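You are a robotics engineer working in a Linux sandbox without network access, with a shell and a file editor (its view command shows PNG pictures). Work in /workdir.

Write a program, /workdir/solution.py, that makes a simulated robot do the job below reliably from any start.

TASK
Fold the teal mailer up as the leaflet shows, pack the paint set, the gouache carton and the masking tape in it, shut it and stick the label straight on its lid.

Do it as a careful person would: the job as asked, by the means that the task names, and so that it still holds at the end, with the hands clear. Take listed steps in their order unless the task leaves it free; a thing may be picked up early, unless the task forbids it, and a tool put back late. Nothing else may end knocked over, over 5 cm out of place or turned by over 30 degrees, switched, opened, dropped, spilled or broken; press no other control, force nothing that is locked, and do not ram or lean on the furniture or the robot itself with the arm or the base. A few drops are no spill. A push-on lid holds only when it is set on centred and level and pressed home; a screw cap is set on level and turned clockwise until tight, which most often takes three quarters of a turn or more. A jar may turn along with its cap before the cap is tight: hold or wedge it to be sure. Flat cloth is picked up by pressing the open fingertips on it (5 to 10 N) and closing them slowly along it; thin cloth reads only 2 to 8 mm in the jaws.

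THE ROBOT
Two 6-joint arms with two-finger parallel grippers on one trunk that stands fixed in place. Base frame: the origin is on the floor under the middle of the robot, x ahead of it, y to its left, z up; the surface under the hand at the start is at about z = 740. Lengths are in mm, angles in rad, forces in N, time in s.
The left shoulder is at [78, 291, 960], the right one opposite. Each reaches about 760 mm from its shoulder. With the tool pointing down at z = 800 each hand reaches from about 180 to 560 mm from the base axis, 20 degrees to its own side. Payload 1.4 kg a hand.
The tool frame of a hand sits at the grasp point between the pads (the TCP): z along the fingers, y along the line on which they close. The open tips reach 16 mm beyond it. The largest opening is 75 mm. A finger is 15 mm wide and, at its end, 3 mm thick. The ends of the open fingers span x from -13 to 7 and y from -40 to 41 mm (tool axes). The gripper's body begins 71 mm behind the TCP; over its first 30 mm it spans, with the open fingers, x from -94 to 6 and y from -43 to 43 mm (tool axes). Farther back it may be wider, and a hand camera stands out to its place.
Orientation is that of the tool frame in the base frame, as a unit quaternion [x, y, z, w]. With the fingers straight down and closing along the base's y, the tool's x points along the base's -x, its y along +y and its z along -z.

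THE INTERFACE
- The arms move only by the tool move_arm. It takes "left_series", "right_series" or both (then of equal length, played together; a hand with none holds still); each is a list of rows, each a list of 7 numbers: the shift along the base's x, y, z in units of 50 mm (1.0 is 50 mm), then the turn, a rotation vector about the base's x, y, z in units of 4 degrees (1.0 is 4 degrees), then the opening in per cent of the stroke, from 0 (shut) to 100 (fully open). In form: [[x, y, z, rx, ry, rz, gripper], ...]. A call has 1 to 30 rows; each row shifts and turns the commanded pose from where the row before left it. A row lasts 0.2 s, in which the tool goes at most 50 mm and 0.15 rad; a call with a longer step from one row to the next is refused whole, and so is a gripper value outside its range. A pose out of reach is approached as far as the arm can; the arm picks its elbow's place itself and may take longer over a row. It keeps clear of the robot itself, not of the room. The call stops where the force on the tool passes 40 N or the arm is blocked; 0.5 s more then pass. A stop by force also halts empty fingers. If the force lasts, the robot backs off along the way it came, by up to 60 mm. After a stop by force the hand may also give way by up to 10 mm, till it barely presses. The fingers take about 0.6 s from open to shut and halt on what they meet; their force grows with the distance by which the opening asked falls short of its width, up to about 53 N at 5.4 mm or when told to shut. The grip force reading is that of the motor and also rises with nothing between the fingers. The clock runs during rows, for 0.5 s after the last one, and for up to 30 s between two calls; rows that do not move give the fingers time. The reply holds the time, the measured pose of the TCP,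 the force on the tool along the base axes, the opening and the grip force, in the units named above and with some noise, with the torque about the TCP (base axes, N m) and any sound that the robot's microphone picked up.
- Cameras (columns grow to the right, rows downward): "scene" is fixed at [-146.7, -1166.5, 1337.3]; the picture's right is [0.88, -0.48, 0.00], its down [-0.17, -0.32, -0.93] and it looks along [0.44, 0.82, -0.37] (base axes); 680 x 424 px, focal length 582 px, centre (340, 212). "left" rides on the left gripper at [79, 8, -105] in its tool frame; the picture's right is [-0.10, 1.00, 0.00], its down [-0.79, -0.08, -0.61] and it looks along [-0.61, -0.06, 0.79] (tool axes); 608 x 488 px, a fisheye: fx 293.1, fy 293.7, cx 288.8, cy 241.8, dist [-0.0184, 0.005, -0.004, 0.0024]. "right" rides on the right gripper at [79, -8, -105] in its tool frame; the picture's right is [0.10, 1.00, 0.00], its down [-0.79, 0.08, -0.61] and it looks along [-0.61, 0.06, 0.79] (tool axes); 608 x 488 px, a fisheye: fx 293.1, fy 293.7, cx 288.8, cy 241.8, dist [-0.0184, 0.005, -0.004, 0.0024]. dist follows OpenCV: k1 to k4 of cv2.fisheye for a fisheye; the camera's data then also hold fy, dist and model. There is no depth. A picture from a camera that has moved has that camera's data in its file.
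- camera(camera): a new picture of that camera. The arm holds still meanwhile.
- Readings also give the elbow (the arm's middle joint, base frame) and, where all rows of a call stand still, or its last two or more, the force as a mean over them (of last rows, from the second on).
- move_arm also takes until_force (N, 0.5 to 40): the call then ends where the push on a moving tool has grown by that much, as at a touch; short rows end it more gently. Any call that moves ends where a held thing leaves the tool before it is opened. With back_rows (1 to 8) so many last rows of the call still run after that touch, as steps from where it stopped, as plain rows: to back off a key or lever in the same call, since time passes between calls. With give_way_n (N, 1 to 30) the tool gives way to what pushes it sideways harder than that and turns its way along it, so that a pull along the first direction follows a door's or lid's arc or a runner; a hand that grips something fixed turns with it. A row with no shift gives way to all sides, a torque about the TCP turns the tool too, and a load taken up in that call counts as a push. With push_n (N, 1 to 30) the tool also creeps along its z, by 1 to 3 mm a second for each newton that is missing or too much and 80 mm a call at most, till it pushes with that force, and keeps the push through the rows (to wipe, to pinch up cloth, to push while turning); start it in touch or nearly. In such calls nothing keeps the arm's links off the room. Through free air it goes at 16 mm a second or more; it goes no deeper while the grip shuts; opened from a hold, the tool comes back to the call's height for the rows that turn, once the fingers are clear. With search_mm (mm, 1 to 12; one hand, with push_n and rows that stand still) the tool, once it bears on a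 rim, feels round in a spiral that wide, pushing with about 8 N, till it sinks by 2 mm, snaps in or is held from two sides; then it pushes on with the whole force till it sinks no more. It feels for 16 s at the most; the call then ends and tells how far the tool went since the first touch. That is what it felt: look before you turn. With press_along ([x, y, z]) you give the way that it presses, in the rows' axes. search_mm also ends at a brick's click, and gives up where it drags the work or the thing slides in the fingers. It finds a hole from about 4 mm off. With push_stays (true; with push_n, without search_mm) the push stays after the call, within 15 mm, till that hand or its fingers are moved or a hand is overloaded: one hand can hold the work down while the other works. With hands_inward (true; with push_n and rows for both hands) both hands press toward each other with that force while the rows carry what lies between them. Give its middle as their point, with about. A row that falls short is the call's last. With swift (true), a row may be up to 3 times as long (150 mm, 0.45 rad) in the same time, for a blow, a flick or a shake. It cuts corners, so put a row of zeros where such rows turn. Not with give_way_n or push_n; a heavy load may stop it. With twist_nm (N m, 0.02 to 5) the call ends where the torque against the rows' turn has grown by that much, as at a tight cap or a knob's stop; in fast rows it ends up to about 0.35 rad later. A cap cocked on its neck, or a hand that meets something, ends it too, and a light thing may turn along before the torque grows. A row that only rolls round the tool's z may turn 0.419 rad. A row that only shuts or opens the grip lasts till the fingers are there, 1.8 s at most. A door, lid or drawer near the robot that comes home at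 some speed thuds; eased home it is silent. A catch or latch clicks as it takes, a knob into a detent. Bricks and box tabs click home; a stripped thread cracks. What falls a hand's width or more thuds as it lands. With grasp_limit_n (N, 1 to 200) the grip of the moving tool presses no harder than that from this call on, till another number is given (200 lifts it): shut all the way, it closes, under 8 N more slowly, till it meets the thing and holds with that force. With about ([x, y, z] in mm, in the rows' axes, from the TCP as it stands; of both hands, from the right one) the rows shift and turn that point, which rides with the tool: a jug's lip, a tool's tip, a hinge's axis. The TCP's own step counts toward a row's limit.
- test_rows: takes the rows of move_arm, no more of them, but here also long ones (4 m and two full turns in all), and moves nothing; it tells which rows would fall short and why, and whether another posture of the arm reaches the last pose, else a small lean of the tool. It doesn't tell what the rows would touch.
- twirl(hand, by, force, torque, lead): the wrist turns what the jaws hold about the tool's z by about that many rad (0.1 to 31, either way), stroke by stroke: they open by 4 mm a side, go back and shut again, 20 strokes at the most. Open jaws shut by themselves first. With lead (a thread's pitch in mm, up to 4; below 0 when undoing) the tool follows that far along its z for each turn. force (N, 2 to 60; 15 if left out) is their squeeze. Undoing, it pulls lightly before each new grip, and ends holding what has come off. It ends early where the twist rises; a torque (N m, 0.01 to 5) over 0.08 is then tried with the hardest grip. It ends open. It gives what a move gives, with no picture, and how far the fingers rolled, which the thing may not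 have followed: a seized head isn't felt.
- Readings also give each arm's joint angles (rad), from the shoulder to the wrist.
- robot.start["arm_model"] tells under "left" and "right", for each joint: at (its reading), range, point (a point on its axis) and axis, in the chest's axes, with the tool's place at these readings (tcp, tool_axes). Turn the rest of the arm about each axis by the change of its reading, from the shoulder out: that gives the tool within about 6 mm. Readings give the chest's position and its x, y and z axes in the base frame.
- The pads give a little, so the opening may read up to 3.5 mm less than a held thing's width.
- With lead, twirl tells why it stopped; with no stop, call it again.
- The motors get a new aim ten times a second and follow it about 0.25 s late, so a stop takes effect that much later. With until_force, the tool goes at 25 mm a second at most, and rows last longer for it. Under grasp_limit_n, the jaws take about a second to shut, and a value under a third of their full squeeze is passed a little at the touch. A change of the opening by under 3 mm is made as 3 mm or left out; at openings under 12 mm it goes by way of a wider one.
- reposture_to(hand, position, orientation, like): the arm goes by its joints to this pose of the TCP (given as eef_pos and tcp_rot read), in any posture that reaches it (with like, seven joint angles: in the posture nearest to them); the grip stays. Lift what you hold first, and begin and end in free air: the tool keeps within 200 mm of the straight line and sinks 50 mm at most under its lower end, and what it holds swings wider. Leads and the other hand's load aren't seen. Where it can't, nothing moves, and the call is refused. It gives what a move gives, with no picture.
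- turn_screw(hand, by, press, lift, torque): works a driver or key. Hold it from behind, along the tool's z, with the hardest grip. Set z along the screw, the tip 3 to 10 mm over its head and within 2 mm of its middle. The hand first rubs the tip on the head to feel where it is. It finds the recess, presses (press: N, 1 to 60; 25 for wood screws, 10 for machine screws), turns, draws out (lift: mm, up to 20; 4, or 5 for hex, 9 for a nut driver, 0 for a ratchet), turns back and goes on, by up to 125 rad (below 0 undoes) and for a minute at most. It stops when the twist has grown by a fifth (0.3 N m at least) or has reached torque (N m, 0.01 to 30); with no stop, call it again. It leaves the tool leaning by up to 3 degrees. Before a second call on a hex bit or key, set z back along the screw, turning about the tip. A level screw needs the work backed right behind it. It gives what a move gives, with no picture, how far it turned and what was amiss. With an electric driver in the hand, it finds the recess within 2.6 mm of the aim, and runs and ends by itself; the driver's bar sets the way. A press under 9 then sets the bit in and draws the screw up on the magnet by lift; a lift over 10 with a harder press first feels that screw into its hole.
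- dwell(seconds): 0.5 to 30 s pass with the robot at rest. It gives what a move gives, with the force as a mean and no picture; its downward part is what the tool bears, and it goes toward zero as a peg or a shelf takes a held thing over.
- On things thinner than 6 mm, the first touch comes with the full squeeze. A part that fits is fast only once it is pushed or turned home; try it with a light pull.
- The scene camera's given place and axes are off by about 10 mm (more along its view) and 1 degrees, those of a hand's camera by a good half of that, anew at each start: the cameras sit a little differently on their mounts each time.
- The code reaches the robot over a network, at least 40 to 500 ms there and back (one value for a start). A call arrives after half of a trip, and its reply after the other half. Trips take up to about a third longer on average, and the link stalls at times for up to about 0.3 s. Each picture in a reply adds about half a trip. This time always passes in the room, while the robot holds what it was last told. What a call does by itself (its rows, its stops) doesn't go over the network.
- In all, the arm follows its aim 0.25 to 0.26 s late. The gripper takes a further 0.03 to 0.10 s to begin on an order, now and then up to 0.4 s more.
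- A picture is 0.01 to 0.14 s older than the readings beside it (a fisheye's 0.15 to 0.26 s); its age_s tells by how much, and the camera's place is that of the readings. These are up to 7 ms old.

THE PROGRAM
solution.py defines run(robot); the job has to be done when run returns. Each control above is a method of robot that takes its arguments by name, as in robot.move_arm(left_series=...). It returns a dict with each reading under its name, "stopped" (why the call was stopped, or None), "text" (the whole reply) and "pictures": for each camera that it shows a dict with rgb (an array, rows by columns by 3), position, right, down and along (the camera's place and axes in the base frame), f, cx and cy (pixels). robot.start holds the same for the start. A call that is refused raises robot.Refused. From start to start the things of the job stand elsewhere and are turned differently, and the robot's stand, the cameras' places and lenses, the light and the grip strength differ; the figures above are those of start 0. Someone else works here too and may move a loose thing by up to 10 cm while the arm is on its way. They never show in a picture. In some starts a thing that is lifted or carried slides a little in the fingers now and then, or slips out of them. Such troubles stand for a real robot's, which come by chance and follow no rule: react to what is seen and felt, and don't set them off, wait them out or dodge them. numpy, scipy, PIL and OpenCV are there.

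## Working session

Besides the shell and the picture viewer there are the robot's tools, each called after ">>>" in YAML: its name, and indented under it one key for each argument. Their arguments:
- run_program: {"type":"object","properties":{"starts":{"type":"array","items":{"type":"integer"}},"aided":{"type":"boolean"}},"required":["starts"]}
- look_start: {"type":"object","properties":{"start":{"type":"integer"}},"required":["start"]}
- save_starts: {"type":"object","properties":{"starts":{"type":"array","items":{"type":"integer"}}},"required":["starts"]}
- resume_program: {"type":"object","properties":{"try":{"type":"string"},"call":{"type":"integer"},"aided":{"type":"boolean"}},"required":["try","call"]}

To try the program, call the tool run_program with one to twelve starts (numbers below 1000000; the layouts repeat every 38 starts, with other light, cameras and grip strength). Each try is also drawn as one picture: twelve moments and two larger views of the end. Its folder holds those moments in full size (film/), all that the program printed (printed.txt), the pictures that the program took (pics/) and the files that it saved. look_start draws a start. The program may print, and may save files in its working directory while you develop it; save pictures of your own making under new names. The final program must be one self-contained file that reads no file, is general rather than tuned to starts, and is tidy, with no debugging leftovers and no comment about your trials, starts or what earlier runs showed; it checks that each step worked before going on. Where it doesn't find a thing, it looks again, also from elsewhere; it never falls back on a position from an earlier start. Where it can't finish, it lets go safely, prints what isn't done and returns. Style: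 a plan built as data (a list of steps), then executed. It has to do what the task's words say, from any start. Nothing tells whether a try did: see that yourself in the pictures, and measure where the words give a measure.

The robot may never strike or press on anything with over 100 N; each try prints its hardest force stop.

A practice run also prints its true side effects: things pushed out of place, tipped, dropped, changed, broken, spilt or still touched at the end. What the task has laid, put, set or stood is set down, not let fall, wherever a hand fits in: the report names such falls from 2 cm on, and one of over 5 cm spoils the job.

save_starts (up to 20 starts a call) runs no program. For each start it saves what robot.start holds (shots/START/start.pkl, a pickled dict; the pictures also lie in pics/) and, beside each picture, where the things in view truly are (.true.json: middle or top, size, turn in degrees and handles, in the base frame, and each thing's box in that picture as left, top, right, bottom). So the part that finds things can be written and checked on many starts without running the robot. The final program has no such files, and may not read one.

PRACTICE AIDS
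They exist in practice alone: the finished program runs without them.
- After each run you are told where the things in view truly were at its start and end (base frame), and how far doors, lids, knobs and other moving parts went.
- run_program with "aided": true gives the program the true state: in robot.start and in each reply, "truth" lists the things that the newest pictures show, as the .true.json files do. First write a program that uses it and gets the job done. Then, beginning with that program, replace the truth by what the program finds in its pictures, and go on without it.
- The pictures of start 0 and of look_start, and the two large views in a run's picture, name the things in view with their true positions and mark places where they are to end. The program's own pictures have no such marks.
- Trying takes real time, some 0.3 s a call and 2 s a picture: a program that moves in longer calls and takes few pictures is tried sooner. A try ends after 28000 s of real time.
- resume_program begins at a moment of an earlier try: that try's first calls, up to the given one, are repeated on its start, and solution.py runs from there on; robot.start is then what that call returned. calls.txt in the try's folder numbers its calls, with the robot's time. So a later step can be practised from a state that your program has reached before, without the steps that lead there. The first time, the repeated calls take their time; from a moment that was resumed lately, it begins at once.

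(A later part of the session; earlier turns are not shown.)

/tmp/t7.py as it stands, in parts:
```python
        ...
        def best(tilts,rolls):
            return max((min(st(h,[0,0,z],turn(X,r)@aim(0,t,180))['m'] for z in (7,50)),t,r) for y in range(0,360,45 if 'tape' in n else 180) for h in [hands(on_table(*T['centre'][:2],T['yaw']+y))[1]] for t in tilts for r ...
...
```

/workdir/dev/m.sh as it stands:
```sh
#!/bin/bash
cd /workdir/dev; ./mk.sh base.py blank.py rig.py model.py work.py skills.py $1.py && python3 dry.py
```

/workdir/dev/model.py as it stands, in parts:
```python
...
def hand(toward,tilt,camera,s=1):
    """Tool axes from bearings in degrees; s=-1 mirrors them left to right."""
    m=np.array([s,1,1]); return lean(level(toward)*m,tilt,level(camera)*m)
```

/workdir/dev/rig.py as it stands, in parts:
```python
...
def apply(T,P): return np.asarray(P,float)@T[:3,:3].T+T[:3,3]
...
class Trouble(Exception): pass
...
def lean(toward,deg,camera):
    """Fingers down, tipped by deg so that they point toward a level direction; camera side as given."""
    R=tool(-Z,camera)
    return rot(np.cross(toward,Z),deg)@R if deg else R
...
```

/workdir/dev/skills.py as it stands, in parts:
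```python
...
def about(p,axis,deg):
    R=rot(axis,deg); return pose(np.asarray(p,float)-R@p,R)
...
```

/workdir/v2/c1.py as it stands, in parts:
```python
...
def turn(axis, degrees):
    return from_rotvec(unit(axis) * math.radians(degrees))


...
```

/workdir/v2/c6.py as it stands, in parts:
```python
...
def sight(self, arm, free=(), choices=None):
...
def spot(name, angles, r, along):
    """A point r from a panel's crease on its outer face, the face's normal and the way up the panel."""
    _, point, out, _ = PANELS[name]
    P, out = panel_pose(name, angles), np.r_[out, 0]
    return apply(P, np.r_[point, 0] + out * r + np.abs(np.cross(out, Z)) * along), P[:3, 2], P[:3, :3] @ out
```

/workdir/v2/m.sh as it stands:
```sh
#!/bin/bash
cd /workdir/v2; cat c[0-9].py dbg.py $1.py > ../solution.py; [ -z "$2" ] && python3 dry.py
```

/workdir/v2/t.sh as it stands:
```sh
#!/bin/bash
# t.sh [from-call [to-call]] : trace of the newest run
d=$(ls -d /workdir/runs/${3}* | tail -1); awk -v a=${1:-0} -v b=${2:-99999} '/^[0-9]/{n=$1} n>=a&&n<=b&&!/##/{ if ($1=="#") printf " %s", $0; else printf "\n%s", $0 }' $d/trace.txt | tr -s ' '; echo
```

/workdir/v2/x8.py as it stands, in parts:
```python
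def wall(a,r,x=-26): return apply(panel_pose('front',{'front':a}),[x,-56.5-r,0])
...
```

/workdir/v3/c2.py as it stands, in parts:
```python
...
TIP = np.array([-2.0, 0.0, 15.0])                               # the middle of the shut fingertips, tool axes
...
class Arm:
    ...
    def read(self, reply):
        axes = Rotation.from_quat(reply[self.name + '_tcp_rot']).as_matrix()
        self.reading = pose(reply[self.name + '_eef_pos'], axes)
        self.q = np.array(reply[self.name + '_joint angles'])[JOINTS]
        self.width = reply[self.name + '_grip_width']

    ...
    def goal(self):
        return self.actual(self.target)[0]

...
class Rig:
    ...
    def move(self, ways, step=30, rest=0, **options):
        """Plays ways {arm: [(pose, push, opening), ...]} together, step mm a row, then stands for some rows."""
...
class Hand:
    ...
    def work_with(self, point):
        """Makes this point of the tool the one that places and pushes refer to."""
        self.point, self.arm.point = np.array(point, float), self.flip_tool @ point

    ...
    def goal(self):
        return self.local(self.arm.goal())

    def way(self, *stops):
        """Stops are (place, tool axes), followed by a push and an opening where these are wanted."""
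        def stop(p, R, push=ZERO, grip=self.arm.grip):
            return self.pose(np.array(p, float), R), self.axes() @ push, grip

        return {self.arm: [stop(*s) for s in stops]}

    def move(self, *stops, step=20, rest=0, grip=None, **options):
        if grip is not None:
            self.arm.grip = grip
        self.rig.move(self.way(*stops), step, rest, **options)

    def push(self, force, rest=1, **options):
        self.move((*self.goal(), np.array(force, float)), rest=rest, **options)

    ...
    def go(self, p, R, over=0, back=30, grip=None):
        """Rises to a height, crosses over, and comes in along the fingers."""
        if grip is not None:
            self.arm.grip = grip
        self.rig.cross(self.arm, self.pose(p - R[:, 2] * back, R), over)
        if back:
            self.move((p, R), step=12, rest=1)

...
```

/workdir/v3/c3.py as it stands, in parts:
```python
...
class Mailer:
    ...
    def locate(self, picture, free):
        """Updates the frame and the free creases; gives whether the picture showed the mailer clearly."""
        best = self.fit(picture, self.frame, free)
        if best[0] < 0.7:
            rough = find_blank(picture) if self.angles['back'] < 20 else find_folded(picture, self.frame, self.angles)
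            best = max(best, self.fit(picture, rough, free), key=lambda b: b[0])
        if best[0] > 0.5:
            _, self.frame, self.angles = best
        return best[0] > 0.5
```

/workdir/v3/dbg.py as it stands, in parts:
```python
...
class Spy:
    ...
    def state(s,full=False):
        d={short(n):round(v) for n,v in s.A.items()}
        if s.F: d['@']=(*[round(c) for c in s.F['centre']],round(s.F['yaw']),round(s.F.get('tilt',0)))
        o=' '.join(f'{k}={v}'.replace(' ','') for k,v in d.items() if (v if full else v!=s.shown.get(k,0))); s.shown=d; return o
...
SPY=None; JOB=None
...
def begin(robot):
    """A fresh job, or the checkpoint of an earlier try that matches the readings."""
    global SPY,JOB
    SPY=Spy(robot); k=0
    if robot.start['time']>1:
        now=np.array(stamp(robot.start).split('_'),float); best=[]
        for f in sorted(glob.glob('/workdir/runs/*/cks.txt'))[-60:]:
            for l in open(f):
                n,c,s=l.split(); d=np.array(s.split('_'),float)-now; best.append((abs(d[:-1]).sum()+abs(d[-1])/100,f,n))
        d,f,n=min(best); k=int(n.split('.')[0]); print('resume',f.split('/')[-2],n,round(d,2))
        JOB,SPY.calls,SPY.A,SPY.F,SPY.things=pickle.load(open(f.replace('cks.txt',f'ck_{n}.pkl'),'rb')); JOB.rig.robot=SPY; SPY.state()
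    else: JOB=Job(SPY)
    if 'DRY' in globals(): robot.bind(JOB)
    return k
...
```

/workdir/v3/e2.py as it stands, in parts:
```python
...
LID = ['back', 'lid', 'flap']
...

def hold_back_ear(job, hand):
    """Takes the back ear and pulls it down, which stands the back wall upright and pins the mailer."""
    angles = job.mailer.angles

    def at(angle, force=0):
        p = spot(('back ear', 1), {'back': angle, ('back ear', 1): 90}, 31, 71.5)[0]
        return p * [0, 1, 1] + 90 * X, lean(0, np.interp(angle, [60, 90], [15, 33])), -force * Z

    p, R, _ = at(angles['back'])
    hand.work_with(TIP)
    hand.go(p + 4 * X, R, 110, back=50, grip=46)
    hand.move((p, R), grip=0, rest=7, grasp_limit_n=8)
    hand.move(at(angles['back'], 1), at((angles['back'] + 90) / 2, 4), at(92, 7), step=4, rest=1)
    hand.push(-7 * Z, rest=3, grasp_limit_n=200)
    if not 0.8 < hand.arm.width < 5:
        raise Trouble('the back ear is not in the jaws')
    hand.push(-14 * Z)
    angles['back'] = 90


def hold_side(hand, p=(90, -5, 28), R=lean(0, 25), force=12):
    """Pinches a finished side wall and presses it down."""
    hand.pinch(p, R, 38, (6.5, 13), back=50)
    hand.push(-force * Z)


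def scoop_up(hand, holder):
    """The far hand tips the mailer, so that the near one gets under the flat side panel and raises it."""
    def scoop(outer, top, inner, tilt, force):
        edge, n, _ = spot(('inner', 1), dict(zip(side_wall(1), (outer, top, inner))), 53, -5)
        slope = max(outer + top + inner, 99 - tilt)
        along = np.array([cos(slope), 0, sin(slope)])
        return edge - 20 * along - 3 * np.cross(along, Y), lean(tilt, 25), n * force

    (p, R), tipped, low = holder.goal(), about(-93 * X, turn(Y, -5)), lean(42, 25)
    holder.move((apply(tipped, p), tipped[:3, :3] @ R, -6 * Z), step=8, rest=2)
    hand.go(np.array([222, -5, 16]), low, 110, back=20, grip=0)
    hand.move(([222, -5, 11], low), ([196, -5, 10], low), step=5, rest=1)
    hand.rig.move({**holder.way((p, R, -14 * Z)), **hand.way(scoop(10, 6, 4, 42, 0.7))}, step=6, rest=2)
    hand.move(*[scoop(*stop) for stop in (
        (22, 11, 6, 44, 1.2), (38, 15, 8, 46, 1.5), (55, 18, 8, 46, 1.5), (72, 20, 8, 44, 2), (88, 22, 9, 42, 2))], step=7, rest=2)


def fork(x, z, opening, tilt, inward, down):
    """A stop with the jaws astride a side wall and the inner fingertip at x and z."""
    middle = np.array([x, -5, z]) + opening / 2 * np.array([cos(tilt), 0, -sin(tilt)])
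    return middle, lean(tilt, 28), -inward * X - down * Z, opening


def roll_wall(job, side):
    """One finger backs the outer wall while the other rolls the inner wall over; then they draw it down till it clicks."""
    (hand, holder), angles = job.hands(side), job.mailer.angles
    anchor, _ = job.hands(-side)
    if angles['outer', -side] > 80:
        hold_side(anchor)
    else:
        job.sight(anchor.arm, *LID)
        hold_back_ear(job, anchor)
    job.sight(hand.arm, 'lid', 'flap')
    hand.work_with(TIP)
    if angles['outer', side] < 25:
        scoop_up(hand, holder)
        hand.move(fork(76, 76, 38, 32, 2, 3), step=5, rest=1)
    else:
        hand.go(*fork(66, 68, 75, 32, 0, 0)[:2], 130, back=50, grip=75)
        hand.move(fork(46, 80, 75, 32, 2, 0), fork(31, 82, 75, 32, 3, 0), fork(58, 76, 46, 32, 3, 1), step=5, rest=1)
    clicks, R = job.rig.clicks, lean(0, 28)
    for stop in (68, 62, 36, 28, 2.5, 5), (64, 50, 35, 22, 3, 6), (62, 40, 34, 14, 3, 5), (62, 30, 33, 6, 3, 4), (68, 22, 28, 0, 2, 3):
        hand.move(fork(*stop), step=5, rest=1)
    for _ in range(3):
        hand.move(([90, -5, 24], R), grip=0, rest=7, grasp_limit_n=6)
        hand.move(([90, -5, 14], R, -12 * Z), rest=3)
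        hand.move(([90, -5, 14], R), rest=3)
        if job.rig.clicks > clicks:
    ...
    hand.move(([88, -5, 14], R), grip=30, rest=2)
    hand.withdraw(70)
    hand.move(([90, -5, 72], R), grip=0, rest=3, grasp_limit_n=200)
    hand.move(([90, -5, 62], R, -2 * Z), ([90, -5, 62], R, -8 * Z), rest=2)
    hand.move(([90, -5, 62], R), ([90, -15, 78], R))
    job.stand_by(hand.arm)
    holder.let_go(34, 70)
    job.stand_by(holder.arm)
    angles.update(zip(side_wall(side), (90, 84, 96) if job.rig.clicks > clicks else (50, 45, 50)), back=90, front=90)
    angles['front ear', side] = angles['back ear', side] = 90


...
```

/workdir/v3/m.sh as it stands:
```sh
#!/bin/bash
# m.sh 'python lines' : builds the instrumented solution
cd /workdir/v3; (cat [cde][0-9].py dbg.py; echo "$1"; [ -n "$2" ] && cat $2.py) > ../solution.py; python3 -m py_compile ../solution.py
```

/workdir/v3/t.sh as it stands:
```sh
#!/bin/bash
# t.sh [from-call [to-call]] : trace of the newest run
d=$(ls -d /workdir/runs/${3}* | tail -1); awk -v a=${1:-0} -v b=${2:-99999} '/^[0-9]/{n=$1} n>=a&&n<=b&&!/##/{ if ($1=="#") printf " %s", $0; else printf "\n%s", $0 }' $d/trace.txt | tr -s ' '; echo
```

>>> resume_program:
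  try: "128_start11"
  call: 251
  aided: true

```text
start 11: the program ran to its end; ended at 739 s after 84 calls; force stops 0; side effects: none; picture: runs/129_start11/film.png
truly, at the start (base frame, mm): teal mailer middle [424.0, 25.0, 741.0], turned -67.0 degrees; paint set middle [518.0, 330.0, 750.0], turned 20.0 degrees; teal mailer inside top [428.0, 27.0, 743.0], turned -67.0 degrees; gouache carton middle [405.0, 340.0, 751.0], turned 161.0 degrees; masking tape middle [441.0, 507.0, 749.0], turned 161.0 degrees; label middle [473.0, -305.0, 815.0], turned -85.0 degrees; teal mailer left inner wall middle [353.0, 193.0, 741.0], turned to 0.0 degrees (shut 90.0, open 0.0); sienna watercolour pan middle [393.0, -558.0, 752.0], turned -91.0 degrees; teal mailer left wall top middle [365.0, 165.0, 741.0], turned to 0.0 degrees (shut 90.0, open 0.0); teal mailer left outer wall middle [377.0, 136.0, 741.0], turned to -0.0 degrees (shut 90.0, open 0.0); lime watercolour pan middle [457.0, -557.0, 752.0], turned -84.0 degrees; rose watercolour pan middle [393.0, -603.0, 752.0], turned -90.0 degrees; teal mailer left front ear middle [303.0, 98.0, 741.0], turned to -0.0 degrees (shut 90.0, open 0.0); label feeder middle [523.0, -301.0, 777.0], turned -85.0 degrees; teal mailer left back ear middle [455.0, 163.0, 741.0], turned to 0.0 degrees (shut 90.0, open 0.0); grey watercolour pan middle [457.0, -605.0, 752.0], turned -93.0 degrees
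truly, at the end (base frame, mm): teal mailer middle [410.0, 77.0, 741.0], turned -89.0 degrees; paint set middle [402.0, 382.0, 772.0], turned -17.0 degrees; teal mailer inside top [414.0, 77.0, 743.0], turned -89.0 degrees; gouache carton middle [398.0, 379.0, 751.0], turned 164.0 degrees; masking tape middle [441.0, 507.0, 749.0], turned 161.0 degrees; label middle [473.0, -305.0, 815.0], turned -85.0 degrees; teal mailer right inner wall middle [411.0, -27.0, 800.0], turned to 71.4 degrees (shut 90.0, open 0.0); teal mailer right wall top middle [412.0, -52.0, 787.0], turned to 38.1 degrees (shut 90.0, open 0.0); teal mailer left lid wing middle [508.0, 181.0, 842.0], turned to -0.0 degrees (shut 90.0, open 0.0); teal mailer right lid wing middle [510.0, -23.0, 842.0], turned to 0.0 degrees (shut 90.0, open 0.0); teal mailer right outer wall middle [411.0, -34.0, 762.0], turned to 49.1 degrees (shut 90.0, open 0.0); teal mailer right front ear middle [379.0, -13.0, 768.0], turned to 89.1 degrees (shut 90.0, open 0.0); teal mailer left front ear middle [377.0, 166.0, 768.0], turned to 91.3 degrees (shut 90.0, open 0.0); teal mailer left inner wall middle [408.0, 260.0, 742.0], turned to -0.0 degrees (shut 90.0, open 0.0); teal mailer left wall top middle [408.0, 229.0, 742.0], turned to -0.0 degrees (shut 90.0, open 0.0); teal mailer right back ear middle [449.0, -12.0, 772.0], turned to 89.0 degrees (shut 90.0, open 0.0)
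truly, parts that move: teal mailer left inner wall turns from 90 (shut) to 0 (open) degrees: 0 at the start, 0 to 0 on the way, -0 at the end; teal mailer left wall top turns from 90 (shut) to 0 (open) degrees: 0 at the start, 0 to 0 on the way, -0 at the end; teal mailer left outer wall turns from 90 (shut) to 0 (open) degrees: -0 at the start, -0 to 4.1 on the way, 0.5 at the end; teal mailer left front ear turns from 90 (shut) to 0 (open) degrees: -0 at the start, -76.7 to 172 on the way, 91.3 at the end; teal mailer left back ear turns from 90 (shut) to 0 (open) degrees: 0 at the start, -6.9 to 167.6 on the way, 90.6 at the end; teal mailer right front ear turns from 90 (shut) to 0 (open) degrees: -0 at the start, -76.7 to 172 on the way, 89.1 at the end; teal mailer left lid wing turns from 90 (shut) to 0 (open) degrees: 0 at the start, 0 to 0 on the way, -0 at the end; teal mailer front wall turns from 90 (shut) to 0 (open) degrees: 0 at the start, -0.1 to 160.6 on the way, 89.7 at the end
resume 128_start11 8.1 0.0
8@0x0 9@0x2 FAILED raise and roll the right wall
END 335 t738 FEl=91 BEl=91 FEr=89 fr=90 ba=78 Or=49 li=-20 BEr=89 Tr=38 Ir=71 fl=-1 @=(410,77,741,-89,0) paint=-305,-3,72,z32,t0 gouac=-302,-7,73,z11,t0 maski=-429,38,70,z9,t0 label=383,56,4,z75,t0
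```

```bash
cd /workdir/v3; ./t.sh 266 335 129 | cut -c1-170 | grep -v "^29[3-9]\|^30[0-1]"
```

```text
266 L -88,23,15 e3,-1,-0 f0,0,-14 w2 !BEl R 200,-1,13 e4,4,1 f-0,-0,1 w0 | Ol=1 Or=6 Tr=3 Ir=3 @=(409,74,743,-88,1)
267 R 85,-4,93 e5,1,-1 f-2,-0,-1 w0 | Or=90 Tr=11 Ir=8 @=(410,75,742,-88,0)
268 R 87,-4,70 e-5,1,5 f-2,-0,-3 w38 | Tr=42 Ir=13 @=(410,75,741,-88,0)
269 R 80,-4,62 e-4,1,9 f-3,-0,-5 w36 | Tr=66 Ir=16
270 R 76,-3,54 e-4,2,10 f-3,-0,-6 w36 | Tr=67 Ir=39
271 R 76,-2,40 e-2,3,4 f-3,-0,-5 w33 !Or | Ir=69
272 R 75,-2,33 e-4,3,5 f-3,-0,-4 w33 !Or,Tr | Ir=77
273 R 79,-2,27 e-3,3,5 f-2,-0,-3 w26 !Or,Tr,FEr | Tr=66 Ir=89
274 R 90,-1,26 e-0,4,2 w9 !Or,Ir,Tr | FEr=90 Tr=67 Ir=113
275 R 86,1,30 e-4,6,16 f0,0,-12 w9 !Tr,Or,Ir | 
276 R 89,-1,26 e-1,4,12 w9 !Or,Tr,Ir | 
277 R 88,-1,25 e-2,4,1 w16 !Or,Tr,Ir | Tr=64 Ir=108 @=(410,75,742,-88,0)
278 R 90,-1,26 e-0,4,2 w9 !Or,Ir,Tr | Ir=116
279 R 86,1,30 e-4,6,16 f0,0,-12 w9 !Tr,Or,Ir | @=(409,75,741,-88,0)
280 R 89,-0,26 e-1,5,12 w9 !Or,Ir,Tr | 
281 R 87,-0,27 e-3,5,3 w16 !Or,Tr,FEr | Tr=61 Ir=110 @=(410,75,742,-88,0)
282 R 89,0,27 e-1,5,3 w9 !Or,Ir,Tr | Tr=62 Ir=118 @=(409,75,742,-88,0)
283 R 85,1,31 e-5,6,17 f0,0,-12 w9 !Tr,Or,Ir | @=(409,75,741,-88,0)
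284 R 88,-1,28 e-2,4,14 w9 !Or,Tr,Ir | 
285 R 87,0,27 e-3,5,3 w16 !Or,Tr | Tr=60 Ir=112 @=(409,75,742,-88,0)
286 R 82,1,21 e-6,6,7 w30 !Or,Tr | Or=89 Tr=56 Ir=104 @=(409,75,741,-88,0)
287 R 90,-36,77 e2,2,1 w30 | Or=81 BEr=89 Tr=45 Ir=81 @=(409,75,742,-88,0)
288 R 92,-3,74 e2,2,2 w0 | Or=80 Ir=80
289 R 90,-2,70 e0,3,8 f0,0,-8 w0 | Tr=51 Ir=74 @=(409,75,741,-88,0)
290 R 92,-15,75 e2,-0,-3 w0 | 
291 R 186,-30,202 e2,1,1 w0 | 
292 L -90,25,15 e1,1,-1 w2 !BEl | BEl=90 @=(411,74,742,-89,1)
302 L -90,24,11 e0,-1,-4 f0,0,-7 w3 !BEl,FEl | 
303 L -89,24,12 e1,-1,-4 f0,0,-14 w3 !BEl,FEl | # SEE -0,-1,-0 li=-17/-21 Tr=95/38 Ir=105/70
305 R 123,-26,85 e2,2,-0 w75 | 
306 R 101,-4,49 e3,1,1 w75 | 
307 R 76,-9,61 e-2,-4,-3 f-3,-0,-1 w46 | Or=90 BEr=90 Tr=36 @=(410,78,742,-89,0)
308 R 84,-13,47 e-0,-8,-6 f-2,-0,-5 w36 | Or=82 Tr=42 Ir=82 @=(409,78,741,-89,0)
309 R 79,-15,37 e-1,-10,-7 f-3,-0,-6 w36 | Or=84 BEr=89 Tr=38 Ir=99
310 R 78,-15,28 e-0,-10,-8 f-3,-0,-5 w34 !Or | FEr=89 Or=87 Tr=44 Ir=102
311 R 77,-15,23 e-2,-10,-5 f-3,-0,-4 w33 !Or,Tr | Tr=48 Ir=104 @=(409,78,742,-89,0)
312 R 80,-14,18 e-2,-9,-4 f-2,-0,-3 w26 !Or,Tr,FEr | Or=89 BEr=90 Tr=52 Ir=109 @=(409,78,741,-89,0)
313 R 89,-7,24 e-1,-2,0 w9 !Or,Ir,Tr | FEr=90 Or=90 Tr=58 Ir=121 @=(410,78,742,-89,0)
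314 R 88,-8,13 e-2,-3,-1 f0,0,-12 w9 !Or,Tr,Ir | Tr=61 Ir=118 @=(410,78,741,-89,0)
315 R 90,-8,11 e0,-3,-3 w9 !Ir,Tr,Or | @=(410,78,742,-89,0)
316 R 87,-3,24 e-3,2,-0 w16 !Or,Tr | Tr=56 Ir=113
317 R 90,-4,23 e0,1,-1 w9 !Ir,Tr,Or | Tr=59 Ir=120
318 R 87,-3,27 e-3,2,13 f0,0,-12 w9 !Or,Tr,FEr | Tr=60 @=(410,78,741,-89,0)
319 R 90,-4,24 e-0,1,10 w9 !Ir,Or,Tr | 
320 R 87,-4,24 e-3,1,0 w16 !Or,Tr,Ir | Tr=58 Ir=113 @=(410,78,742,-89,0)
321 R 90,-3,25 e-0,2,1 w9 !Ir,Or,Tr | Tr=60 Ir=120
322 R 87,-3,19 e-3,2,5 f0,0,-12 w9 !Or,Tr,FEr | Tr=62 Ir=117 @=(410,78,741,-89,0)
323 R 90,-3,17 e-0,2,3 w9 !Or,Ir,Tr | @=(410,78,742,-89,0)
324 R 88,-1,27 e-2,4,3 w16 !Or,Tr,Ir | Tr=57 Ir=113 @=(410,78,741,-89,0)
325 R 83,1,23 e-5,6,9 w30 !Or,Tr | Or=88 Tr=54 Ir=105
326 R 90,-39,78 e2,-1,3 w30 | Or=52 BEr=89 Tr=38 Ir=72
327 R 94,-4,75 e4,1,3 w0 | Ir=71
328 R 93,-6,65 e3,-1,3 f0,0,-8 w0 | FEr=89 Or=49 Tr=41 Ir=81
329 R 92,-15,81 e2,0,3 w0 | Tr=38 Ir=72
330 R 187,-32,201 e3,-0,-1 w0 | 
331 L -90,26,13 e-2,-0,-2 w3 !BEl | BEl=91 ba=90 @=(411,77,743,-89,1)
332 L -88,27,16 e0,1,0 w34 | Ol=0 ba=78 li=-20 Ir=71 @=(410,77,741,-89,0)
333 L -89,-11,73 e-1,1,-1 w34 | 
334 L -188,-22,202 e-2,-2,0 w0 | # SEE 1,-0,-0 Tr=98/38 Ir=106/71
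```

```bash
cd /workdir/v3 && python3 - <<'E'
s=open('e2.py').read()
s=s.replace('''    hand.push(-14 * Z)
    angles['back'] = 90
''','''    hand.push(-14 * Z)
    (p, R), ease = hand.goal(), about(56.5 * Y, turn(X, -5))         # a wall that leans in would block the rolled one
    hand.move((apply(ease, p), ease[:3, :3] @ R, -11 * Z), rest=1)
    angles['back'] = 87
''').replace("holder.way((p, R, -14 * Z))","holder.way((p, R, -11 * Z))")
s=s.replace("fork(58, 76, 46, 32, 3, 1), step=5, rest=1)","fork(78, 72, 26, 32, 3, 1), fork(78, 58, 24, 28, 3, 12), step=5, rest=2)")
s=s.replace("back=90, front=90)","back=88, front=90)")
open('e2.py','w').write(s)
s=open('dbg.py').read()
s=s.replace("JOB.rig.robot=SPY; SPY.state()","JOB.rig.robot=SPY; SPY.state(); SPY.moved=SPY.calls").replace("d,f,n=min(best); k=","d,f,n=min(best,key=lambda b:(b[0],-float(b[2]))); k=")
open('dbg.py','w').write(s)
E
./m.sh 'GIVE_UP=2'
```

```text
(no output)
```

>>> resume_program:
  try: "128_start11"
  call: 251
  aided: true

```text
start 11: the program ran to its end; ended at 741 s after 85 calls; force stops 0; side effects: none; picture: runs/130_start11/film.png
truly, at the start (base frame, mm): teal mailer middle [424.0, 25.0, 741.0], turned -67.0 degrees; paint set middle [518.0, 330.0, 750.0], turned 20.0 degrees; teal mailer inside top [428.0, 27.0, 743.0], turned -67.0 degrees; gouache carton middle [405.0, 340.0, 751.0], turned 161.0 degrees; masking tape middle [441.0, 507.0, 749.0], turned 161.0 degrees; label middle [473.0, -305.0, 815.0], turned -85.0 degrees; teal mailer left inner wall middle [353.0, 193.0, 741.0], turned to 0.0 degrees (shut 90.0, open 0.0); sienna watercolour pan middle [393.0, -558.0, 752.0], turned -91.0 degrees; teal mailer left wall top middle [365.0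, 165.0, 741.0], turned to 0.0 degrees (shut 90.0, open 0.0); teal mailer left outer wall middle [377.0, 136.0, 741.0], turned to -0.0 degrees (shut 90.0, open 0.0); lime watercolour pan middle [457.0, -557.0, 752.0], turned -84.0 degrees; rose watercolour pan middle [393.0, -603.0, 752.0], turned -90.0 degrees; teal mailer left front ear middle [303.0, 98.0, 741.0], turned to -0.0 degrees (shut 90.0, open 0.0); label feeder middle [523.0, -301.0, 777.0], turned -85.0 degrees; teal mailer left back ear middle [455.0, 163.0, 741.0], turned to 0.0 degrees (shut 90.0, open 0.0); grey watercolour pan middle [457.0, -605.0, 752.0], turned -93.0 degrees
truly, at the end (base frame, mm): teal mailer middle [408.0, 82.0, 741.0], turned -91.0 degrees; paint set middle [402.0, 382.0, 772.0], turned -17.0 degrees; teal mailer inside top [412.0, 82.0, 743.0], turned -91.0 degrees; gouache carton middle [398.0, 379.0, 751.0], turned 164.0 degrees; masking tape middle [441.0, 507.0, 749.0], turned 161.0 degrees; label middle [473.0, -305.0, 815.0], turned -85.0 degrees; teal mailer right inner wall middle [406.0, -25.0, 799.0], turned to 70.9 degrees (shut 90.0, open 0.0); teal mailer right wall top middle [406.0, -50.0, 785.0], turned to 39.4 degrees (shut 90.0, open 0.0); teal mailer right lid wing middle [506.0, -22.0, 842.0], turned to 0.0 degrees (shut 90.0, open 0.0); teal mailer left lid wing middle [510.0, 182.0, 842.0], turned to -0.5 degrees (shut 90.0, open 0.0); teal mailer right outer wall middle [406.0, -31.0, 761.0], turned to 46.0 degrees (shut 90.0, open 0.0); teal mailer right front ear middle [375.0, -8.0, 768.0], turned to 89.5 degrees (shut 90.0, open 0.0); teal mailer left front ear middle [378.0, 172.0, 768.0], turned to 91.2 degrees (shut 90.0, open 0.0); teal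 mailer left inner wall middle [411.0, 264.0, 742.0], turned to -0.0 degrees (shut 90.0, open 0.0); teal mailer right back ear middle [445.0, -9.0, 772.0], turned to 89.1 degrees (shut 90.0, open 0.0); teal mailer left wall top middle [411.0, 234.0, 742.0], turned to -0.0 degrees (shut 90.0, open 0.0)
truly, parts that move: teal mailer left inner wall turns from 90 (shut) to 0 (open) degrees: 0 at the start, 0 to 0 on the way, -0 at the end; teal mailer left wall top turns from 90 (shut) to 0 (open) degrees: 0 at the start, 0 to 0 on the way, -0 at the end; teal mailer left outer wall turns from 90 (shut) to 0 (open) degrees: -0 at the start, -0 to 4.8 on the way, 0.4 at the end; teal mailer left front ear turns from 90 (shut) to 0 (open) degrees: -0 at the start, -0 to 91.5 on the way, 91.2 at the end; teal mailer left back ear turns from 90 (shut) to 0 (open) degrees: 0 at the start, 0 to 95.3 on the way, 91.6 at the end; teal mailer right front ear turns from 90 (shut) to 0 (open) degrees: 91.5 at the start, 89.4 to 91.5 on the way, 89.5 at the end; teal mailer right inner wall turns from 90 (shut) to 0 (open) degrees: -0 at the start, -0 to 119.2 on the way, 70.9 at the end; teal mailer right wall top turns from 90 (shut) to 0 (open) degrees: -0 at the start, -0 to 69.3 on the way, 39.4 at the end
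resume 128_start11 9.0 0.0
9@251x2 FAILED raise and roll the right wall
END 336 t740 FEl=91 BEl=92 FEr=90 fr=90 ba=77 Or=46 li=-21 BEr=89 Tr=39 Ir=71 fl=-1 @=(408,82,741,-91,0) paint=-300,-11,74,z32,t0 gouac=-297,-15,75,z11,t0 maski=-426,26,72,z9,t0 label=386,72,6,z75,t0
```

```bash
cd /workdir/v3 && ./t.sh 257 279 130 | cut -c1-150; ./t.sh 302 316 130 | cut -c1-150 | sed 's/.*|//' | tr '\n' ';'
```

```text
257 L -87,30,23 e3,5,7 f0,0,-7 w3 !BEl | BEl=90 ba=82 @=(409,74,742,-89,0)
258 L -87,30,22 e3,5,6 f0,0,-7 w2 !BEl | 
259 L -87,25,15 e3,0,0 f0,0,-14 w2 !BEl | ba=92 @=(409,74,741,-89,0)
260 L -89,25,14 e1,-2,-4 f0,0,-11 w3 !li,BEl,Wl | BEl=89 li=-23 # SEE 1,2,0 li=-15/-23
262 L -92,22,14 e0,-3,-5 f0,0,-6 w2 !Wl,BEl,li | Ol=5 FEl=91 @=(409,74,749,-88,5)
263 R 235,-13,28 e1,0,-1 w0 | Wl=-1
264 R 223,-3,16 e1,2,-0 w0 | 
265 R 201,-2,9 e5,3,-1 w0 | 
266 L -90,22,14 e1,-3,-4 f0,0,-11 w2 !BEl,Wl,li R 199,-2,11 e3,3,0 f-0,-0,1 w0 | Ol=1 BEl=90 Or=7 Tr=4 Ir=3 @=(409,76,742,-88,0)
267 R 84,-4,92 e3,1,-2 f-2,-0,-1 w0 | Or=90 Tr=12 Ir=9
268 R 85,-4,72 e-7,1,6 f-2,0,-3 w38 | Tr=42 Ir=12 @=(409,77,741,-88,0)
269 R 77,-4,61 e-7,1,8 f-3,-0,-5 w36 | Tr=68 Ir=18
270 R 75,-3,53 e-5,2,10 f-3,-0,-6 w36 | Ir=41
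271 R 75,-4,38 e-4,1,2 f-3,-0,-5 w34 !Or,Tr | Ir=69
272 R 74,-4,31 e-4,1,2 f-3,-0,-4 w33 !Or,Tr,FEr | Tr=69 Ir=76
273 R 76,-4,25 e-6,1,3 f-2,0,-3 w28 !Tr,FEr,Or | Ir=87
274 R 88,-3,24 e-2,2,0 w9 !Or,Tr,FEr | FEr=90 Ir=111
275 R 85,-4,12 e-5,1,-2 f0,0,-12 w9 !FEr,Tr,Or | 
276 R 88,-4,10 e-2,1,-4 w9 !Or,Tr,FEr | @=(409,77,742,-88,0)
277 R 86,-2,23 e-4,3,-1 w16 !Or,Tr,FEr | BEl=89 Or=89 Tr=63 Ir=108 @=(410,76,742,-88,0)
278 R 88,-3,24 e-2,2,0 w9 !Or,Tr,Ir | Or=90 Ir=116
279 R 85,-2,18 e-5,3,4 f0,0,-12 w9 !FEr,Tr,Or | Tr=64 @=(409,76,741,-88,0)
; ; ; li=-24 # SEE -1,0,-0 li=-16/-24 Or=74/48 Tr=82/40 Ir=-29/70; Tr=39 @=(408,80,741,-89,0); ; FEr=89 Or=88 Tr=50 Ir=104 @=(406,84,741,-90,0); Or=82 Tr=47 Ir=83; Or=86 Tr=48 Ir=94; Or=87 Tr=52 Ir=96 @=(405,84,742,-90,0); Or=88 Tr=53 Ir=100 @=(405,84,741,-90,0); FEr=90 Or=89 BEr=90 Tr=55 Ir=106 @=(405,84,742,-90,0); Or=90 Tr=60 Ir=119 @=(406,84,742,-90,0); Tr=61 @=(406,84,741,-90,0); ;
```

```bash
cd /workdir/v3 && python3 - <<'E'
s=open('e2.py').read()
i=s.index("def hold_back_ear("); j=s.index("def hold_side")
s=s[:i]+'''def hold_back_ear(job, hand, watcher):
    """Pins the mailer by pulling a back ear down till its wall nearly stands; leaning in, it would block the rolled wall."""
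    angles, force = job.mailer.angles, 7

    def at(angle, force=0):
        p = spot(('back ear', 1), {'back': angle, ('back ear', 1): 90}, 31, 71.5)[0]
        return p * [0, 1, 1] + 90 * X, lean(0, np.interp(angle, [60, 86], [15, 33])), -force * Z

    p, R, _ = at(angles['back'])
    hand.work_with(TIP)
    hand.go(p + 4 * X, R, 110, back=50, grip=46)
    hand.move((p, R), grip=0, rest=7, grasp_limit_n=8)
    hand.move(at(angles['back'], 1), at((angles['back'] + 86) / 2, 3), step=4)
    for _ in range(6):
        hand.move(at(86, force), step=4, rest=2)
        job.sight(watcher.arm, *LID)
        if 81 < angles['back'] < 89:
            break
        force += np.clip(85 - angles['back'], -4, 3)
    hand.move(at(86, max(force - 2, 5)), rest=3, grasp_limit_n=200)
    if not 0.8 < hand.arm.width < 5:
        raise Trouble('the back ear is not in the jaws')


'''+s[j:]
s=s.replace("hold_back_ear(job, anchor)\n    job.sight(hand.arm, 'lid', 'flap')","hold_back_ear(job, anchor, hand)")
s=s.replace("        hold_side(anchor)\n","        hold_side(anchor)\n        job.sight(hand.arm, *LID)\n")
s=s.replace('''    (p, R), tipped, low = holder.goal(), about(-93 * X, turn(Y, -5)), lean(42, 25)
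    holder.move((apply(tipped, p), tipped[:3, :3] @ R, -6 * Z), step=8, rest=2)''','''    (p, R), hold, tipped, low = holder.goal(), holder.arm.push, about(-93 * X, turn(Y, -5)), lean(42, 25)
    holder.move((apply(tipped, p), tipped[:3, :3] @ R, -5 * Z), step=8, rest=2)''').replace("holder.way((p, R, -11 * Z))","holder.way((p, R, hold + X))")
open('e2.py','w').write(s)
E
./m.sh 'GIVE_UP=2'
```

```text
(no output)
```

>>> resume_program:
  try: "128_start11"
  call: 251
  aided: true

```text
start 11: the program ran to its end; ended at 757 s after 103 calls; force stops 0; side effects: none; picture: runs/131_start11/film.png
truly, at the start (base frame, mm): teal mailer middle [424.0, 25.0, 741.0], turned -67.0 degrees; paint set middle [518.0, 330.0, 750.0], turned 20.0 degrees; teal mailer inside top [428.0, 27.0, 743.0], turned -67.0 degrees; gouache carton middle [405.0, 340.0, 751.0], turned 161.0 degrees; masking tape middle [441.0, 507.0, 749.0], turned 161.0 degrees; label middle [473.0, -305.0, 815.0], turned -85.0 degrees; teal mailer left inner wall middle [353.0, 193.0, 741.0], turned to 0.0 degrees (shut 90.0, open 0.0); sienna watercolour pan middle [393.0, -558.0, 752.0], turned -91.0 degrees; teal mailer left wall top middle [365.0, 165.0, 741.0], turned to 0.0 degrees (shut 90.0, open 0.0); teal mailer left outer wall middle [377.0, 136.0, 741.0], turned to -0.0 degrees (shut 90.0, open 0.0); lime watercolour pan middle [457.0, -557.0, 752.0], turned -84.0 degrees; rose watercolour pan middle [393.0, -603.0, 752.0], turned -90.0 degrees; teal mailer left front ear middle [303.0, 98.0, 741.0], turned to -0.0 degrees (shut 90.0, open 0.0); label feeder middle [523.0, -301.0, 777.0], turned -85.0 degrees; teal mailer left back ear middle [455.0,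 163.0, 741.0], turned to 0.0 degrees (shut 90.0, open 0.0); grey watercolour pan middle [457.0, -605.0, 752.0], turned -93.0 degrees
truly, at the end (base frame, mm): teal mailer middle [411.0, 78.0, 741.0], turned -91.0 degrees; paint set middle [402.0, 382.0, 772.0], turned -17.0 degrees; teal mailer inside top [415.0, 78.0, 743.0], turned -91.0 degrees; gouache carton middle [398.0, 379.0, 751.0], turned 164.0 degrees; masking tape middle [441.0, 507.0, 749.0], turned 161.0 degrees; label middle [473.0, -305.0, 815.0], turned -85.0 degrees; teal mailer right inner wall middle [409.0, -28.0, 800.0], turned to 71.2 degrees (shut 90.0, open 0.0); teal mailer right wall top middle [409.0, -52.0, 786.0], turned to 38.0 degrees (shut 90.0, open 0.0); teal mailer right lid wing middle [508.0, -26.0, 842.0], turned to 0.0 degrees (shut 90.0, open 0.0); teal mailer left lid wing middle [512.0, 178.0, 842.0], turned to -0.0 degrees (shut 90.0, open 0.0); teal mailer right outer wall middle [409.0, -34.0, 762.0], turned to 47.9 degrees (shut 90.0, open 0.0); teal mailer left front ear middle [381.0, 168.0, 768.0], turned to 90.6 degrees (shut 90.0, open 0.0); teal mailer right front ear middle [378.0, -11.0, 768.0], turned to 89.7 degrees (shut 90.0, open 0.0); teal mailer left inner wall middle [414.0, 260.0, 742.0], turned to -0.0 degrees (shut 90.0, open 0.0); teal mailer right back ear middle [447.0, -13.0, 772.0], turned to 89.0 degrees (shut 90.0, open 0.0); teal mailer left wall top middle [414.0, 230.0, 742.0], turned to -0.0 degrees (shut 90.0, open 0.0)
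truly, parts that move: teal mailer left inner wall turns from 90 (shut) to 0 (open) degrees: 0 at the start, 0 to 0 on the way, -0 at the end; teal mailer left wall top turns from 90 (shut) to 0 (open) degrees: 0 at the start, 0 to 0 on the way, -0 at the end; teal mailer left outer wall turns from 90 (shut) to 0 (open) degrees: -0 at the start, -0 to 3.9 on the way, 0 at the end; teal mailer left front ear turns from 90 (shut) to 0 (open) degrees: -0 at the start, -0 to 91.5 on the way, 90.6 at the end; teal mailer left back ear turns from 90 (shut) to 0 (open) degrees: 0 at the start, 0 to 95.3 on the way, 91.2 at the end; teal mailer right front ear turns from 90 (shut) to 0 (open) degrees: 91.5 at the start, 89.4 to 91.5 on the way, 89.7 at the end; teal mailer right inner wall turns from 90 (shut) to 0 (open) degrees: -0 at the start, -0 to 119.9 on the way, 71.2 at the end; teal mailer right wall top turns from 90 (shut) to 0 (open) degrees: -0 at the start, -0 to 68.4 on the way, 38 at the end
resume 128_start11 9.0 0.0
9@251x2 FAILED raise and roll the right wall
END 354 t757 FEl=91 BEl=91 FEr=90 fr=90 ba=78 Or=48 li=-20 BEr=89 Tr=38 Ir=71 fl=-1 @=(411,78,741,-91,0) paint=-304,-14,74,z32,t0 gouac=-301,-18,75,z11,t0 maski=-429,23,72,z9,t0 label=382,69,6,z75,t0
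```

```bash
cd /workdir/v3; ./t.sh 257 290 131 | cut -c1-150
```

```text
257 L -89,33,27 e1,2,2 f0,0,-3 w2 !BEl | FEl=91 BEl=90 ba=68 @=(409,74,742,-89,0)
258 L -88,31,23 e2,4,5 f0,0,-7 w2 !BEl | ba=78 # SEE 0,1,0
260 L -88,25,16 e2,-2,-2 f0,0,-10 w3 !BEl | ba=89 # SEE 0,1,0 li=-18/-21
262 L -87,24,14 e3,-2,-5 f0,0,-13 w2 !BEl | ba=92 @=(409,74,741,-89,0) # SEE 0,1,0 li=-17/-21
264 L -87,24,14 e3,-2,-4 f0,0,-16 w2 !BEl | # SEE 0,1,0 li=-17/-21
266 L -87,23,14 e3,-4,-5 f0,0,-19 w2 !BEl,FEl | # SEE 0,1,0 li=-17/-21
268 L -86,24,14 e4,-3,-5 f0,0,-22 w2 !BEl | # SEE 0,1,0 li=-17/-21
270 L -86,23,14 e4,-3,-5 f0,0,-23 w2 !BEl,FEl | 
271 L -91,25,14 e1,-2,-5 f0,0,-5 w3 !BEl | Ol=4 @=(409,75,748,-89,4)
272 R 235,-13,32 e1,0,2 w0 | 
273 R 223,-4,17 e1,1,1 w0 | 
274 R 203,-3,7 e7,2,-3 w0 | Or=-1 @=(409,75,748,-88,4)
275 L -87,23,14 e3,-4,-5 f1,-0,-23 w2 !BEl,FEl R 200,0,13 e4,5,2 f-0,0,1 w0 | Ol=1 Or=6 Tr=3 Ir=3 @=(409,76,743,-88,1)
276 R 86,-4,90 e5,1,-4 f-2,0,-1 w0 | Or=90 Tr=11 Ir=8 @=(409,76,742,-88,1)
277 R 86,-4,73 e-6,1,7 f-2,0,-3 w38 | Tr=40 Ir=13 @=(409,76,741,-88,0)
278 R 78,-3,62 e-6,2,9 f-3,0,-5 w36 | Tr=66 Ir=16
279 R 76,-2,55 e-4,3,12 f-3,0,-6 w36 | Tr=68 Ir=36
280 R 76,-2,41 e-3,3,5 f-3,0,-5 w33 !Or,Tr | Ir=67
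281 R 75,-2,34 e-3,3,5 f-3,0,-4 w33 !Or,Tr | Ir=76
282 R 78,-2,27 e-4,3,5 f-2,0,-3 w26 !Or,Tr,FEr | Tr=67 Ir=89
283 R 89,-0,26 e-1,5,2 w9 !Or,Tr,Ir | FEr=90 Tr=68 Ir=112 @=(409,76,742,-88,0)
284 R 85,1,29 e-5,6,15 f0,0,-12 w9 !Tr,Or,Ir | Tr=67 @=(408,76,741,-88,0)
285 R 89,0,26 e-1,5,12 w9 !Or,Tr,Ir | Tr=68
286 R 87,-0,26 e-3,5,2 w16 !Or,Tr | Tr=65 Ir=107 @=(408,76,742,-88,0)
287 R 89,0,27 e-1,5,3 w9 !Or,Tr,Ir | Ir=115
288 R 85,1,30 e-5,6,16 f0,0,-12 w9 !Tr,Or,Ir | @=(408,76,741,-88,0)
289 R 88,-0,27 e-2,5,13 w9 !Or,Tr,FEr | 
290 R 87,0,27 e-3,5,3 w16 !Or,Tr,FEr | Tr=62 Ir=110 @=(408,76,742,-88,0)
```

```bash
cd /workdir/v3 && python3 - <<'E'
s=open('c3.py').read()
s=s.replace("            _, self.frame, self.angles = best\n","            self.frame = best[1]\n            self.angles.update(best[2])\n")
open('c3.py','w').write(s)
s=open('e2.py').read()
s=s.replace("if 81 < angles['back'] < 89:","if 80 < angles['back'] < 88:").replace("force += np.clip(85 - angles['back'], -4, 3)","force += 1.5 if angles['back'] < 84 else -3")
open('e2.py','w').write(s)
E
./m.sh 'GIVE_UP=2'
```

```text
(no output)
```

>>> resume_program:
  try: "128_start11"
  call: 251
  aided: true

```text
start 11: the program ran to its end; ended at 746 s after 92 calls; force stops 0; side effects: none; picture: runs/132_start11/film.png
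truly, at the start (base frame, mm): teal mailer middle [424.0, 25.0, 741.0], turned -67.0 degrees; paint set middle [518.0, 330.0, 750.0], turned 20.0 degrees; teal mailer inside top [428.0, 27.0, 743.0], turned -67.0 degrees; gouache carton middle [405.0, 340.0, 751.0], turned 161.0 degrees; masking tape middle [441.0, 507.0, 749.0], turned 161.0 degrees; label middle [473.0, -305.0, 815.0], turned -85.0 degrees; teal mailer left inner wall middle [353.0, 193.0, 741.0], turned to 0.0 degrees (shut 90.0, open 0.0); sienna watercolour pan middle [393.0, -558.0, 752.0], turned -91.0 degrees; teal mailer left wall top middle [365.0, 165.0, 741.0], turned to 0.0 degrees (shut 90.0, open 0.0); teal mailer left outer wall middle [377.0, 136.0, 741.0], turned to -0.0 degrees (shut 90.0, open 0.0); lime watercolour pan middle [457.0, -557.0, 752.0], turned -84.0 degrees; rose watercolour pan middle [393.0, -603.0, 752.0], turned -90.0 degrees; teal mailer left front ear middle [303.0, 98.0, 741.0], turned to -0.0 degrees (shut 90.0, open 0.0); label feeder middle [523.0, -301.0, 777.0], turned -85.0 degrees; teal mailer left back ear middle [455.0, 163.0, 741.0], turned to 0.0 degrees (shut 90.0, open 0.0); grey watercolour pan middle [457.0, -605.0, 752.0], turned -93.0 degrees
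truly, at the end (base frame, mm): teal mailer middle [408.0, 79.0, 741.0], turned -95.0 degrees; paint set middle [402.0, 382.0, 772.0], turned -17.0 degrees; teal mailer inside top [412.0, 79.0, 743.0], turned -95.0 degrees; gouache carton middle [398.0, 379.0, 751.0], turned 164.0 degrees; masking tape middle [441.0, 507.0, 749.0], turned 161.0 degrees; label middle [473.0, -305.0, 815.0], turned -85.0 degrees; teal mailer right inner wall middle [398.0, -24.0, 801.0], turned to 75.0 degrees (shut 90.0, open 0.0); teal mailer right wall top middle [396.0, -48.0, 788.0], turned to 31.5 degrees (shut 90.0, open 0.0); teal mailer right lid wing middle [497.0, -31.0, 842.0], turned to 0.0 degrees (shut 90.0, open 0.0); teal mailer left lid wing middle [515.0, 172.0, 842.0], turned to -0.0 degrees (shut 90.0, open 0.0); teal mailer right outer wall middle [398.0, -31.0, 763.0], turned to 51.2 degrees (shut 90.0, open 0.0); teal mailer left front ear middle [384.0, 171.0, 768.0], turned to 91.3 degrees (shut 90.0, open 0.0); teal mailer right front ear middle [368.0, -8.0, 768.0], turned to 89.2 degrees (shut 90.0, open 0.0); teal mailer right back ear middle [437.0, -14.0, 772.0], turned to 88.9 degrees (shut 90.0, open 0.0); teal mailer left inner wall middle [424.0, 261.0, 742.0], turned to -0.0 degrees (shut 90.0, open 0.0); teal mailer left wall top middle [421.0, 231.0, 742.0], turned to -0.0 degrees (shut 90.0, open 0.0)
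truly, parts that move: teal mailer left inner wall turns from 90 (shut) to 0 (open) degrees: 0 at the start, 0 to 0 on the way, -0 at the end; teal mailer left wall top turns from 90 (shut) to 0 (open) degrees: 0 at the start, 0 to 0 on the way, -0 at the end; teal mailer left outer wall turns from 90 (shut) to 0 (open) degrees: -0 at the start, -0 to 3.9 on the way, 0.6 at the end; teal mailer left front ear turns from 90 (shut) to 0 (open) degrees: -0 at the start, -0 to 91.6 on the way, 91.3 at the end; teal mailer left back ear turns from 90 (shut) to 0 (open) degrees: 0 at the start, 0 to 96.2 on the way, 91.6 at the end; teal mailer right front ear turns from 90 (shut) to 0 (open) degrees: 91.5 at the start, 89.2 to 111.9 on the way, 89.2 at the end; teal mailer right inner wall turns from 90 (shut) to 0 (open) degrees: -0 at the start, -0 to 127.7 on the way, 75 at the end; teal mailer right wall top turns from 90 (shut) to 0 (open) degrees: -0 at the start, -0.2 to 67.3 on the way, 31.5 at the end
resume 128_start11 9.0 0.0
9@251x2 FAILED raise and roll the right wall
END 343 t746 Ol=1 FEl=91 BEl=92 FEr=89 fr=90 ba=78 Or=51 li=-21 BEr=89 Tr=32 Ir=75 fl=-1 @=(408,79,741,-95,0) paint=-301,-32,78,z32,t0 gouac=-298,-36,79,z11,t0 maski=-429,-4,76,z9,t0 label=377,98,10,z75,t0
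```

```bash
cd /workdir/v3; ./t.sh 258 330 132 | sed 's/ .*|//' | tr '\n' ';'
```

```text
;258 ba=92 # SEE 1,1,-1 li=-17/-21;260 BEl=89 @=(409,75,741,-88,0) # SEE 1,1,-1 li=-18/-21;262 BEl=90 @=(410,74,742,-89,1) # SEE 1,-1,-0 li=-17/-21;264 BEl=93 ba=90 @=(418,72,747,-92,5) # SEE 2,-8,0 ba=86/90 li=-11/-21 fl=-5/-1;266 BEl=88 ba=92 @=(410,70,741,-88,0);267 Ol=4 BEl=87 @=(410,70,748,-88,4);268 ;269 ;270 Or=-1 @=(411,71,748,-88,4);271 Ol=1 BEl=88 Or=6 Tr=4 Ir=3 @=(412,74,741,-89,0);272 Or=90 Tr=15 Ir=8 @=(413,74,741,-89,0);273 Tr=38 Ir=13 @=(412,74,741,-89,0);274 Tr=66 Ir=15;275 BEr=91 Tr=67 Ir=33;276 BEr=90 Tr=64 Ir=73;277 Tr=66 Ir=82;278 Ir=90;279 FEr=90 Tr=67 Ir=113 @=(412,73,741,-89,0);280 @=(412,73,742,-89,0);281 @=(412,73,741,-89,0);282 Tr=62 Ir=108 @=(413,73,741,-89,0);283 Tr=63 Ir=116 @=(413,73,742,-89,0);284 Tr=64 @=(412,72,741,-89,0);285 @=(412,72,742,-89,0);286 BEl=87 Tr=59 Ir=113 @=(414,70,742,-87,0);287 Tr=60 Ir=119 @=(414,70,742,-88,0);288 Tr=62 Ir=118 @=(413,70,741,-88,0);289 @=(413,70,742,-88,0);290 BEl=86 Tr=58 Ir=113 @=(415,69,742,-87,0);291 Or=88 BEr=89 Tr=54 Ir=102 @=(416,69,741,-86,0);292 BEl=92 Or=53 Tr=39 Ir=72 @=(405,75,741,-93,0);293 Or=47 Ir=71 @=(406,74,741,-93,0);294 FEr=89 Or=45 Tr=42 Ir=81;295 Tr=38 Ir=71;296 ;297 ba=91 @=(408,74,743,-94,1);298 BEl=93 ba=78 @=(408,74,741,-94,0);299 ;300 # SEE 3,-1,-0 Tr=52/38 Ir=55/71 t1.0 # ACT 9 roll_wall 1 # SEE 1,-1,-0 fl=2/-1 Tr=52/38 Ir=55/71;303 ;304 ;305 ;306 Ol=0 BEl=90 ba=81 @=(408,74,742,-94,0);307 ba=90 # SEE 1,-2,-0 li=-17/-21 Tr=52/38 Ir=55/71;309 @=(407,74,741,-94,0);310 @=(407,74,742,-94,0);311 ;312 Ol=1 FEl=92 BEl=96 FEr=92 Or=73 BEr=92 Tr=36 Ir=86 @=(401,84,742,-98,0);313 BEl=95 FEr=91 Or=70 BEr=90 Tr=40 Ir=81 @=(401,84,741,-98,0);314 FEr=112 Or=79 Tr=28 Ir=94;315 Ol=0 BEl=96 FEr=110 Or=82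 Tr=2 Ir=119 @=(406,93,742,-97,0) HALT5;316 FEr=89 Or=88 BEr=89 Tr=28 Ir=120 @=(406,92,741,-97,0);317 Tr=29 Ir=122 @=(405,92,741,-97,0);318 FEr=90 Or=90 BEr=90 Tr=31 Ir=128;319 Ol=1 FEl=91 BEl=92 Tr=43 Ir=127 @=(408,81,743,-95,1);320 Tr=58 Ir=121 @=(407,81,741,-95,0);321 Tr=59;322 BEl=90 Tr=50 @=(410,79,742,-93,0);323 Tr=57 Ir=122;324 Tr=60 Ir=119 @=(409,79,741,-93,0);325 ;326 BEl=88 Tr=52 @=(412,77,742,-91,0);327 BEl=89 Tr=59 Ir=121 @=(411,78,741,-92,0);328 Tr=60 Ir=119;329 ;330 BEl=88 Tr=51 Ir=120 @=(413,77,742,-91,0);
```

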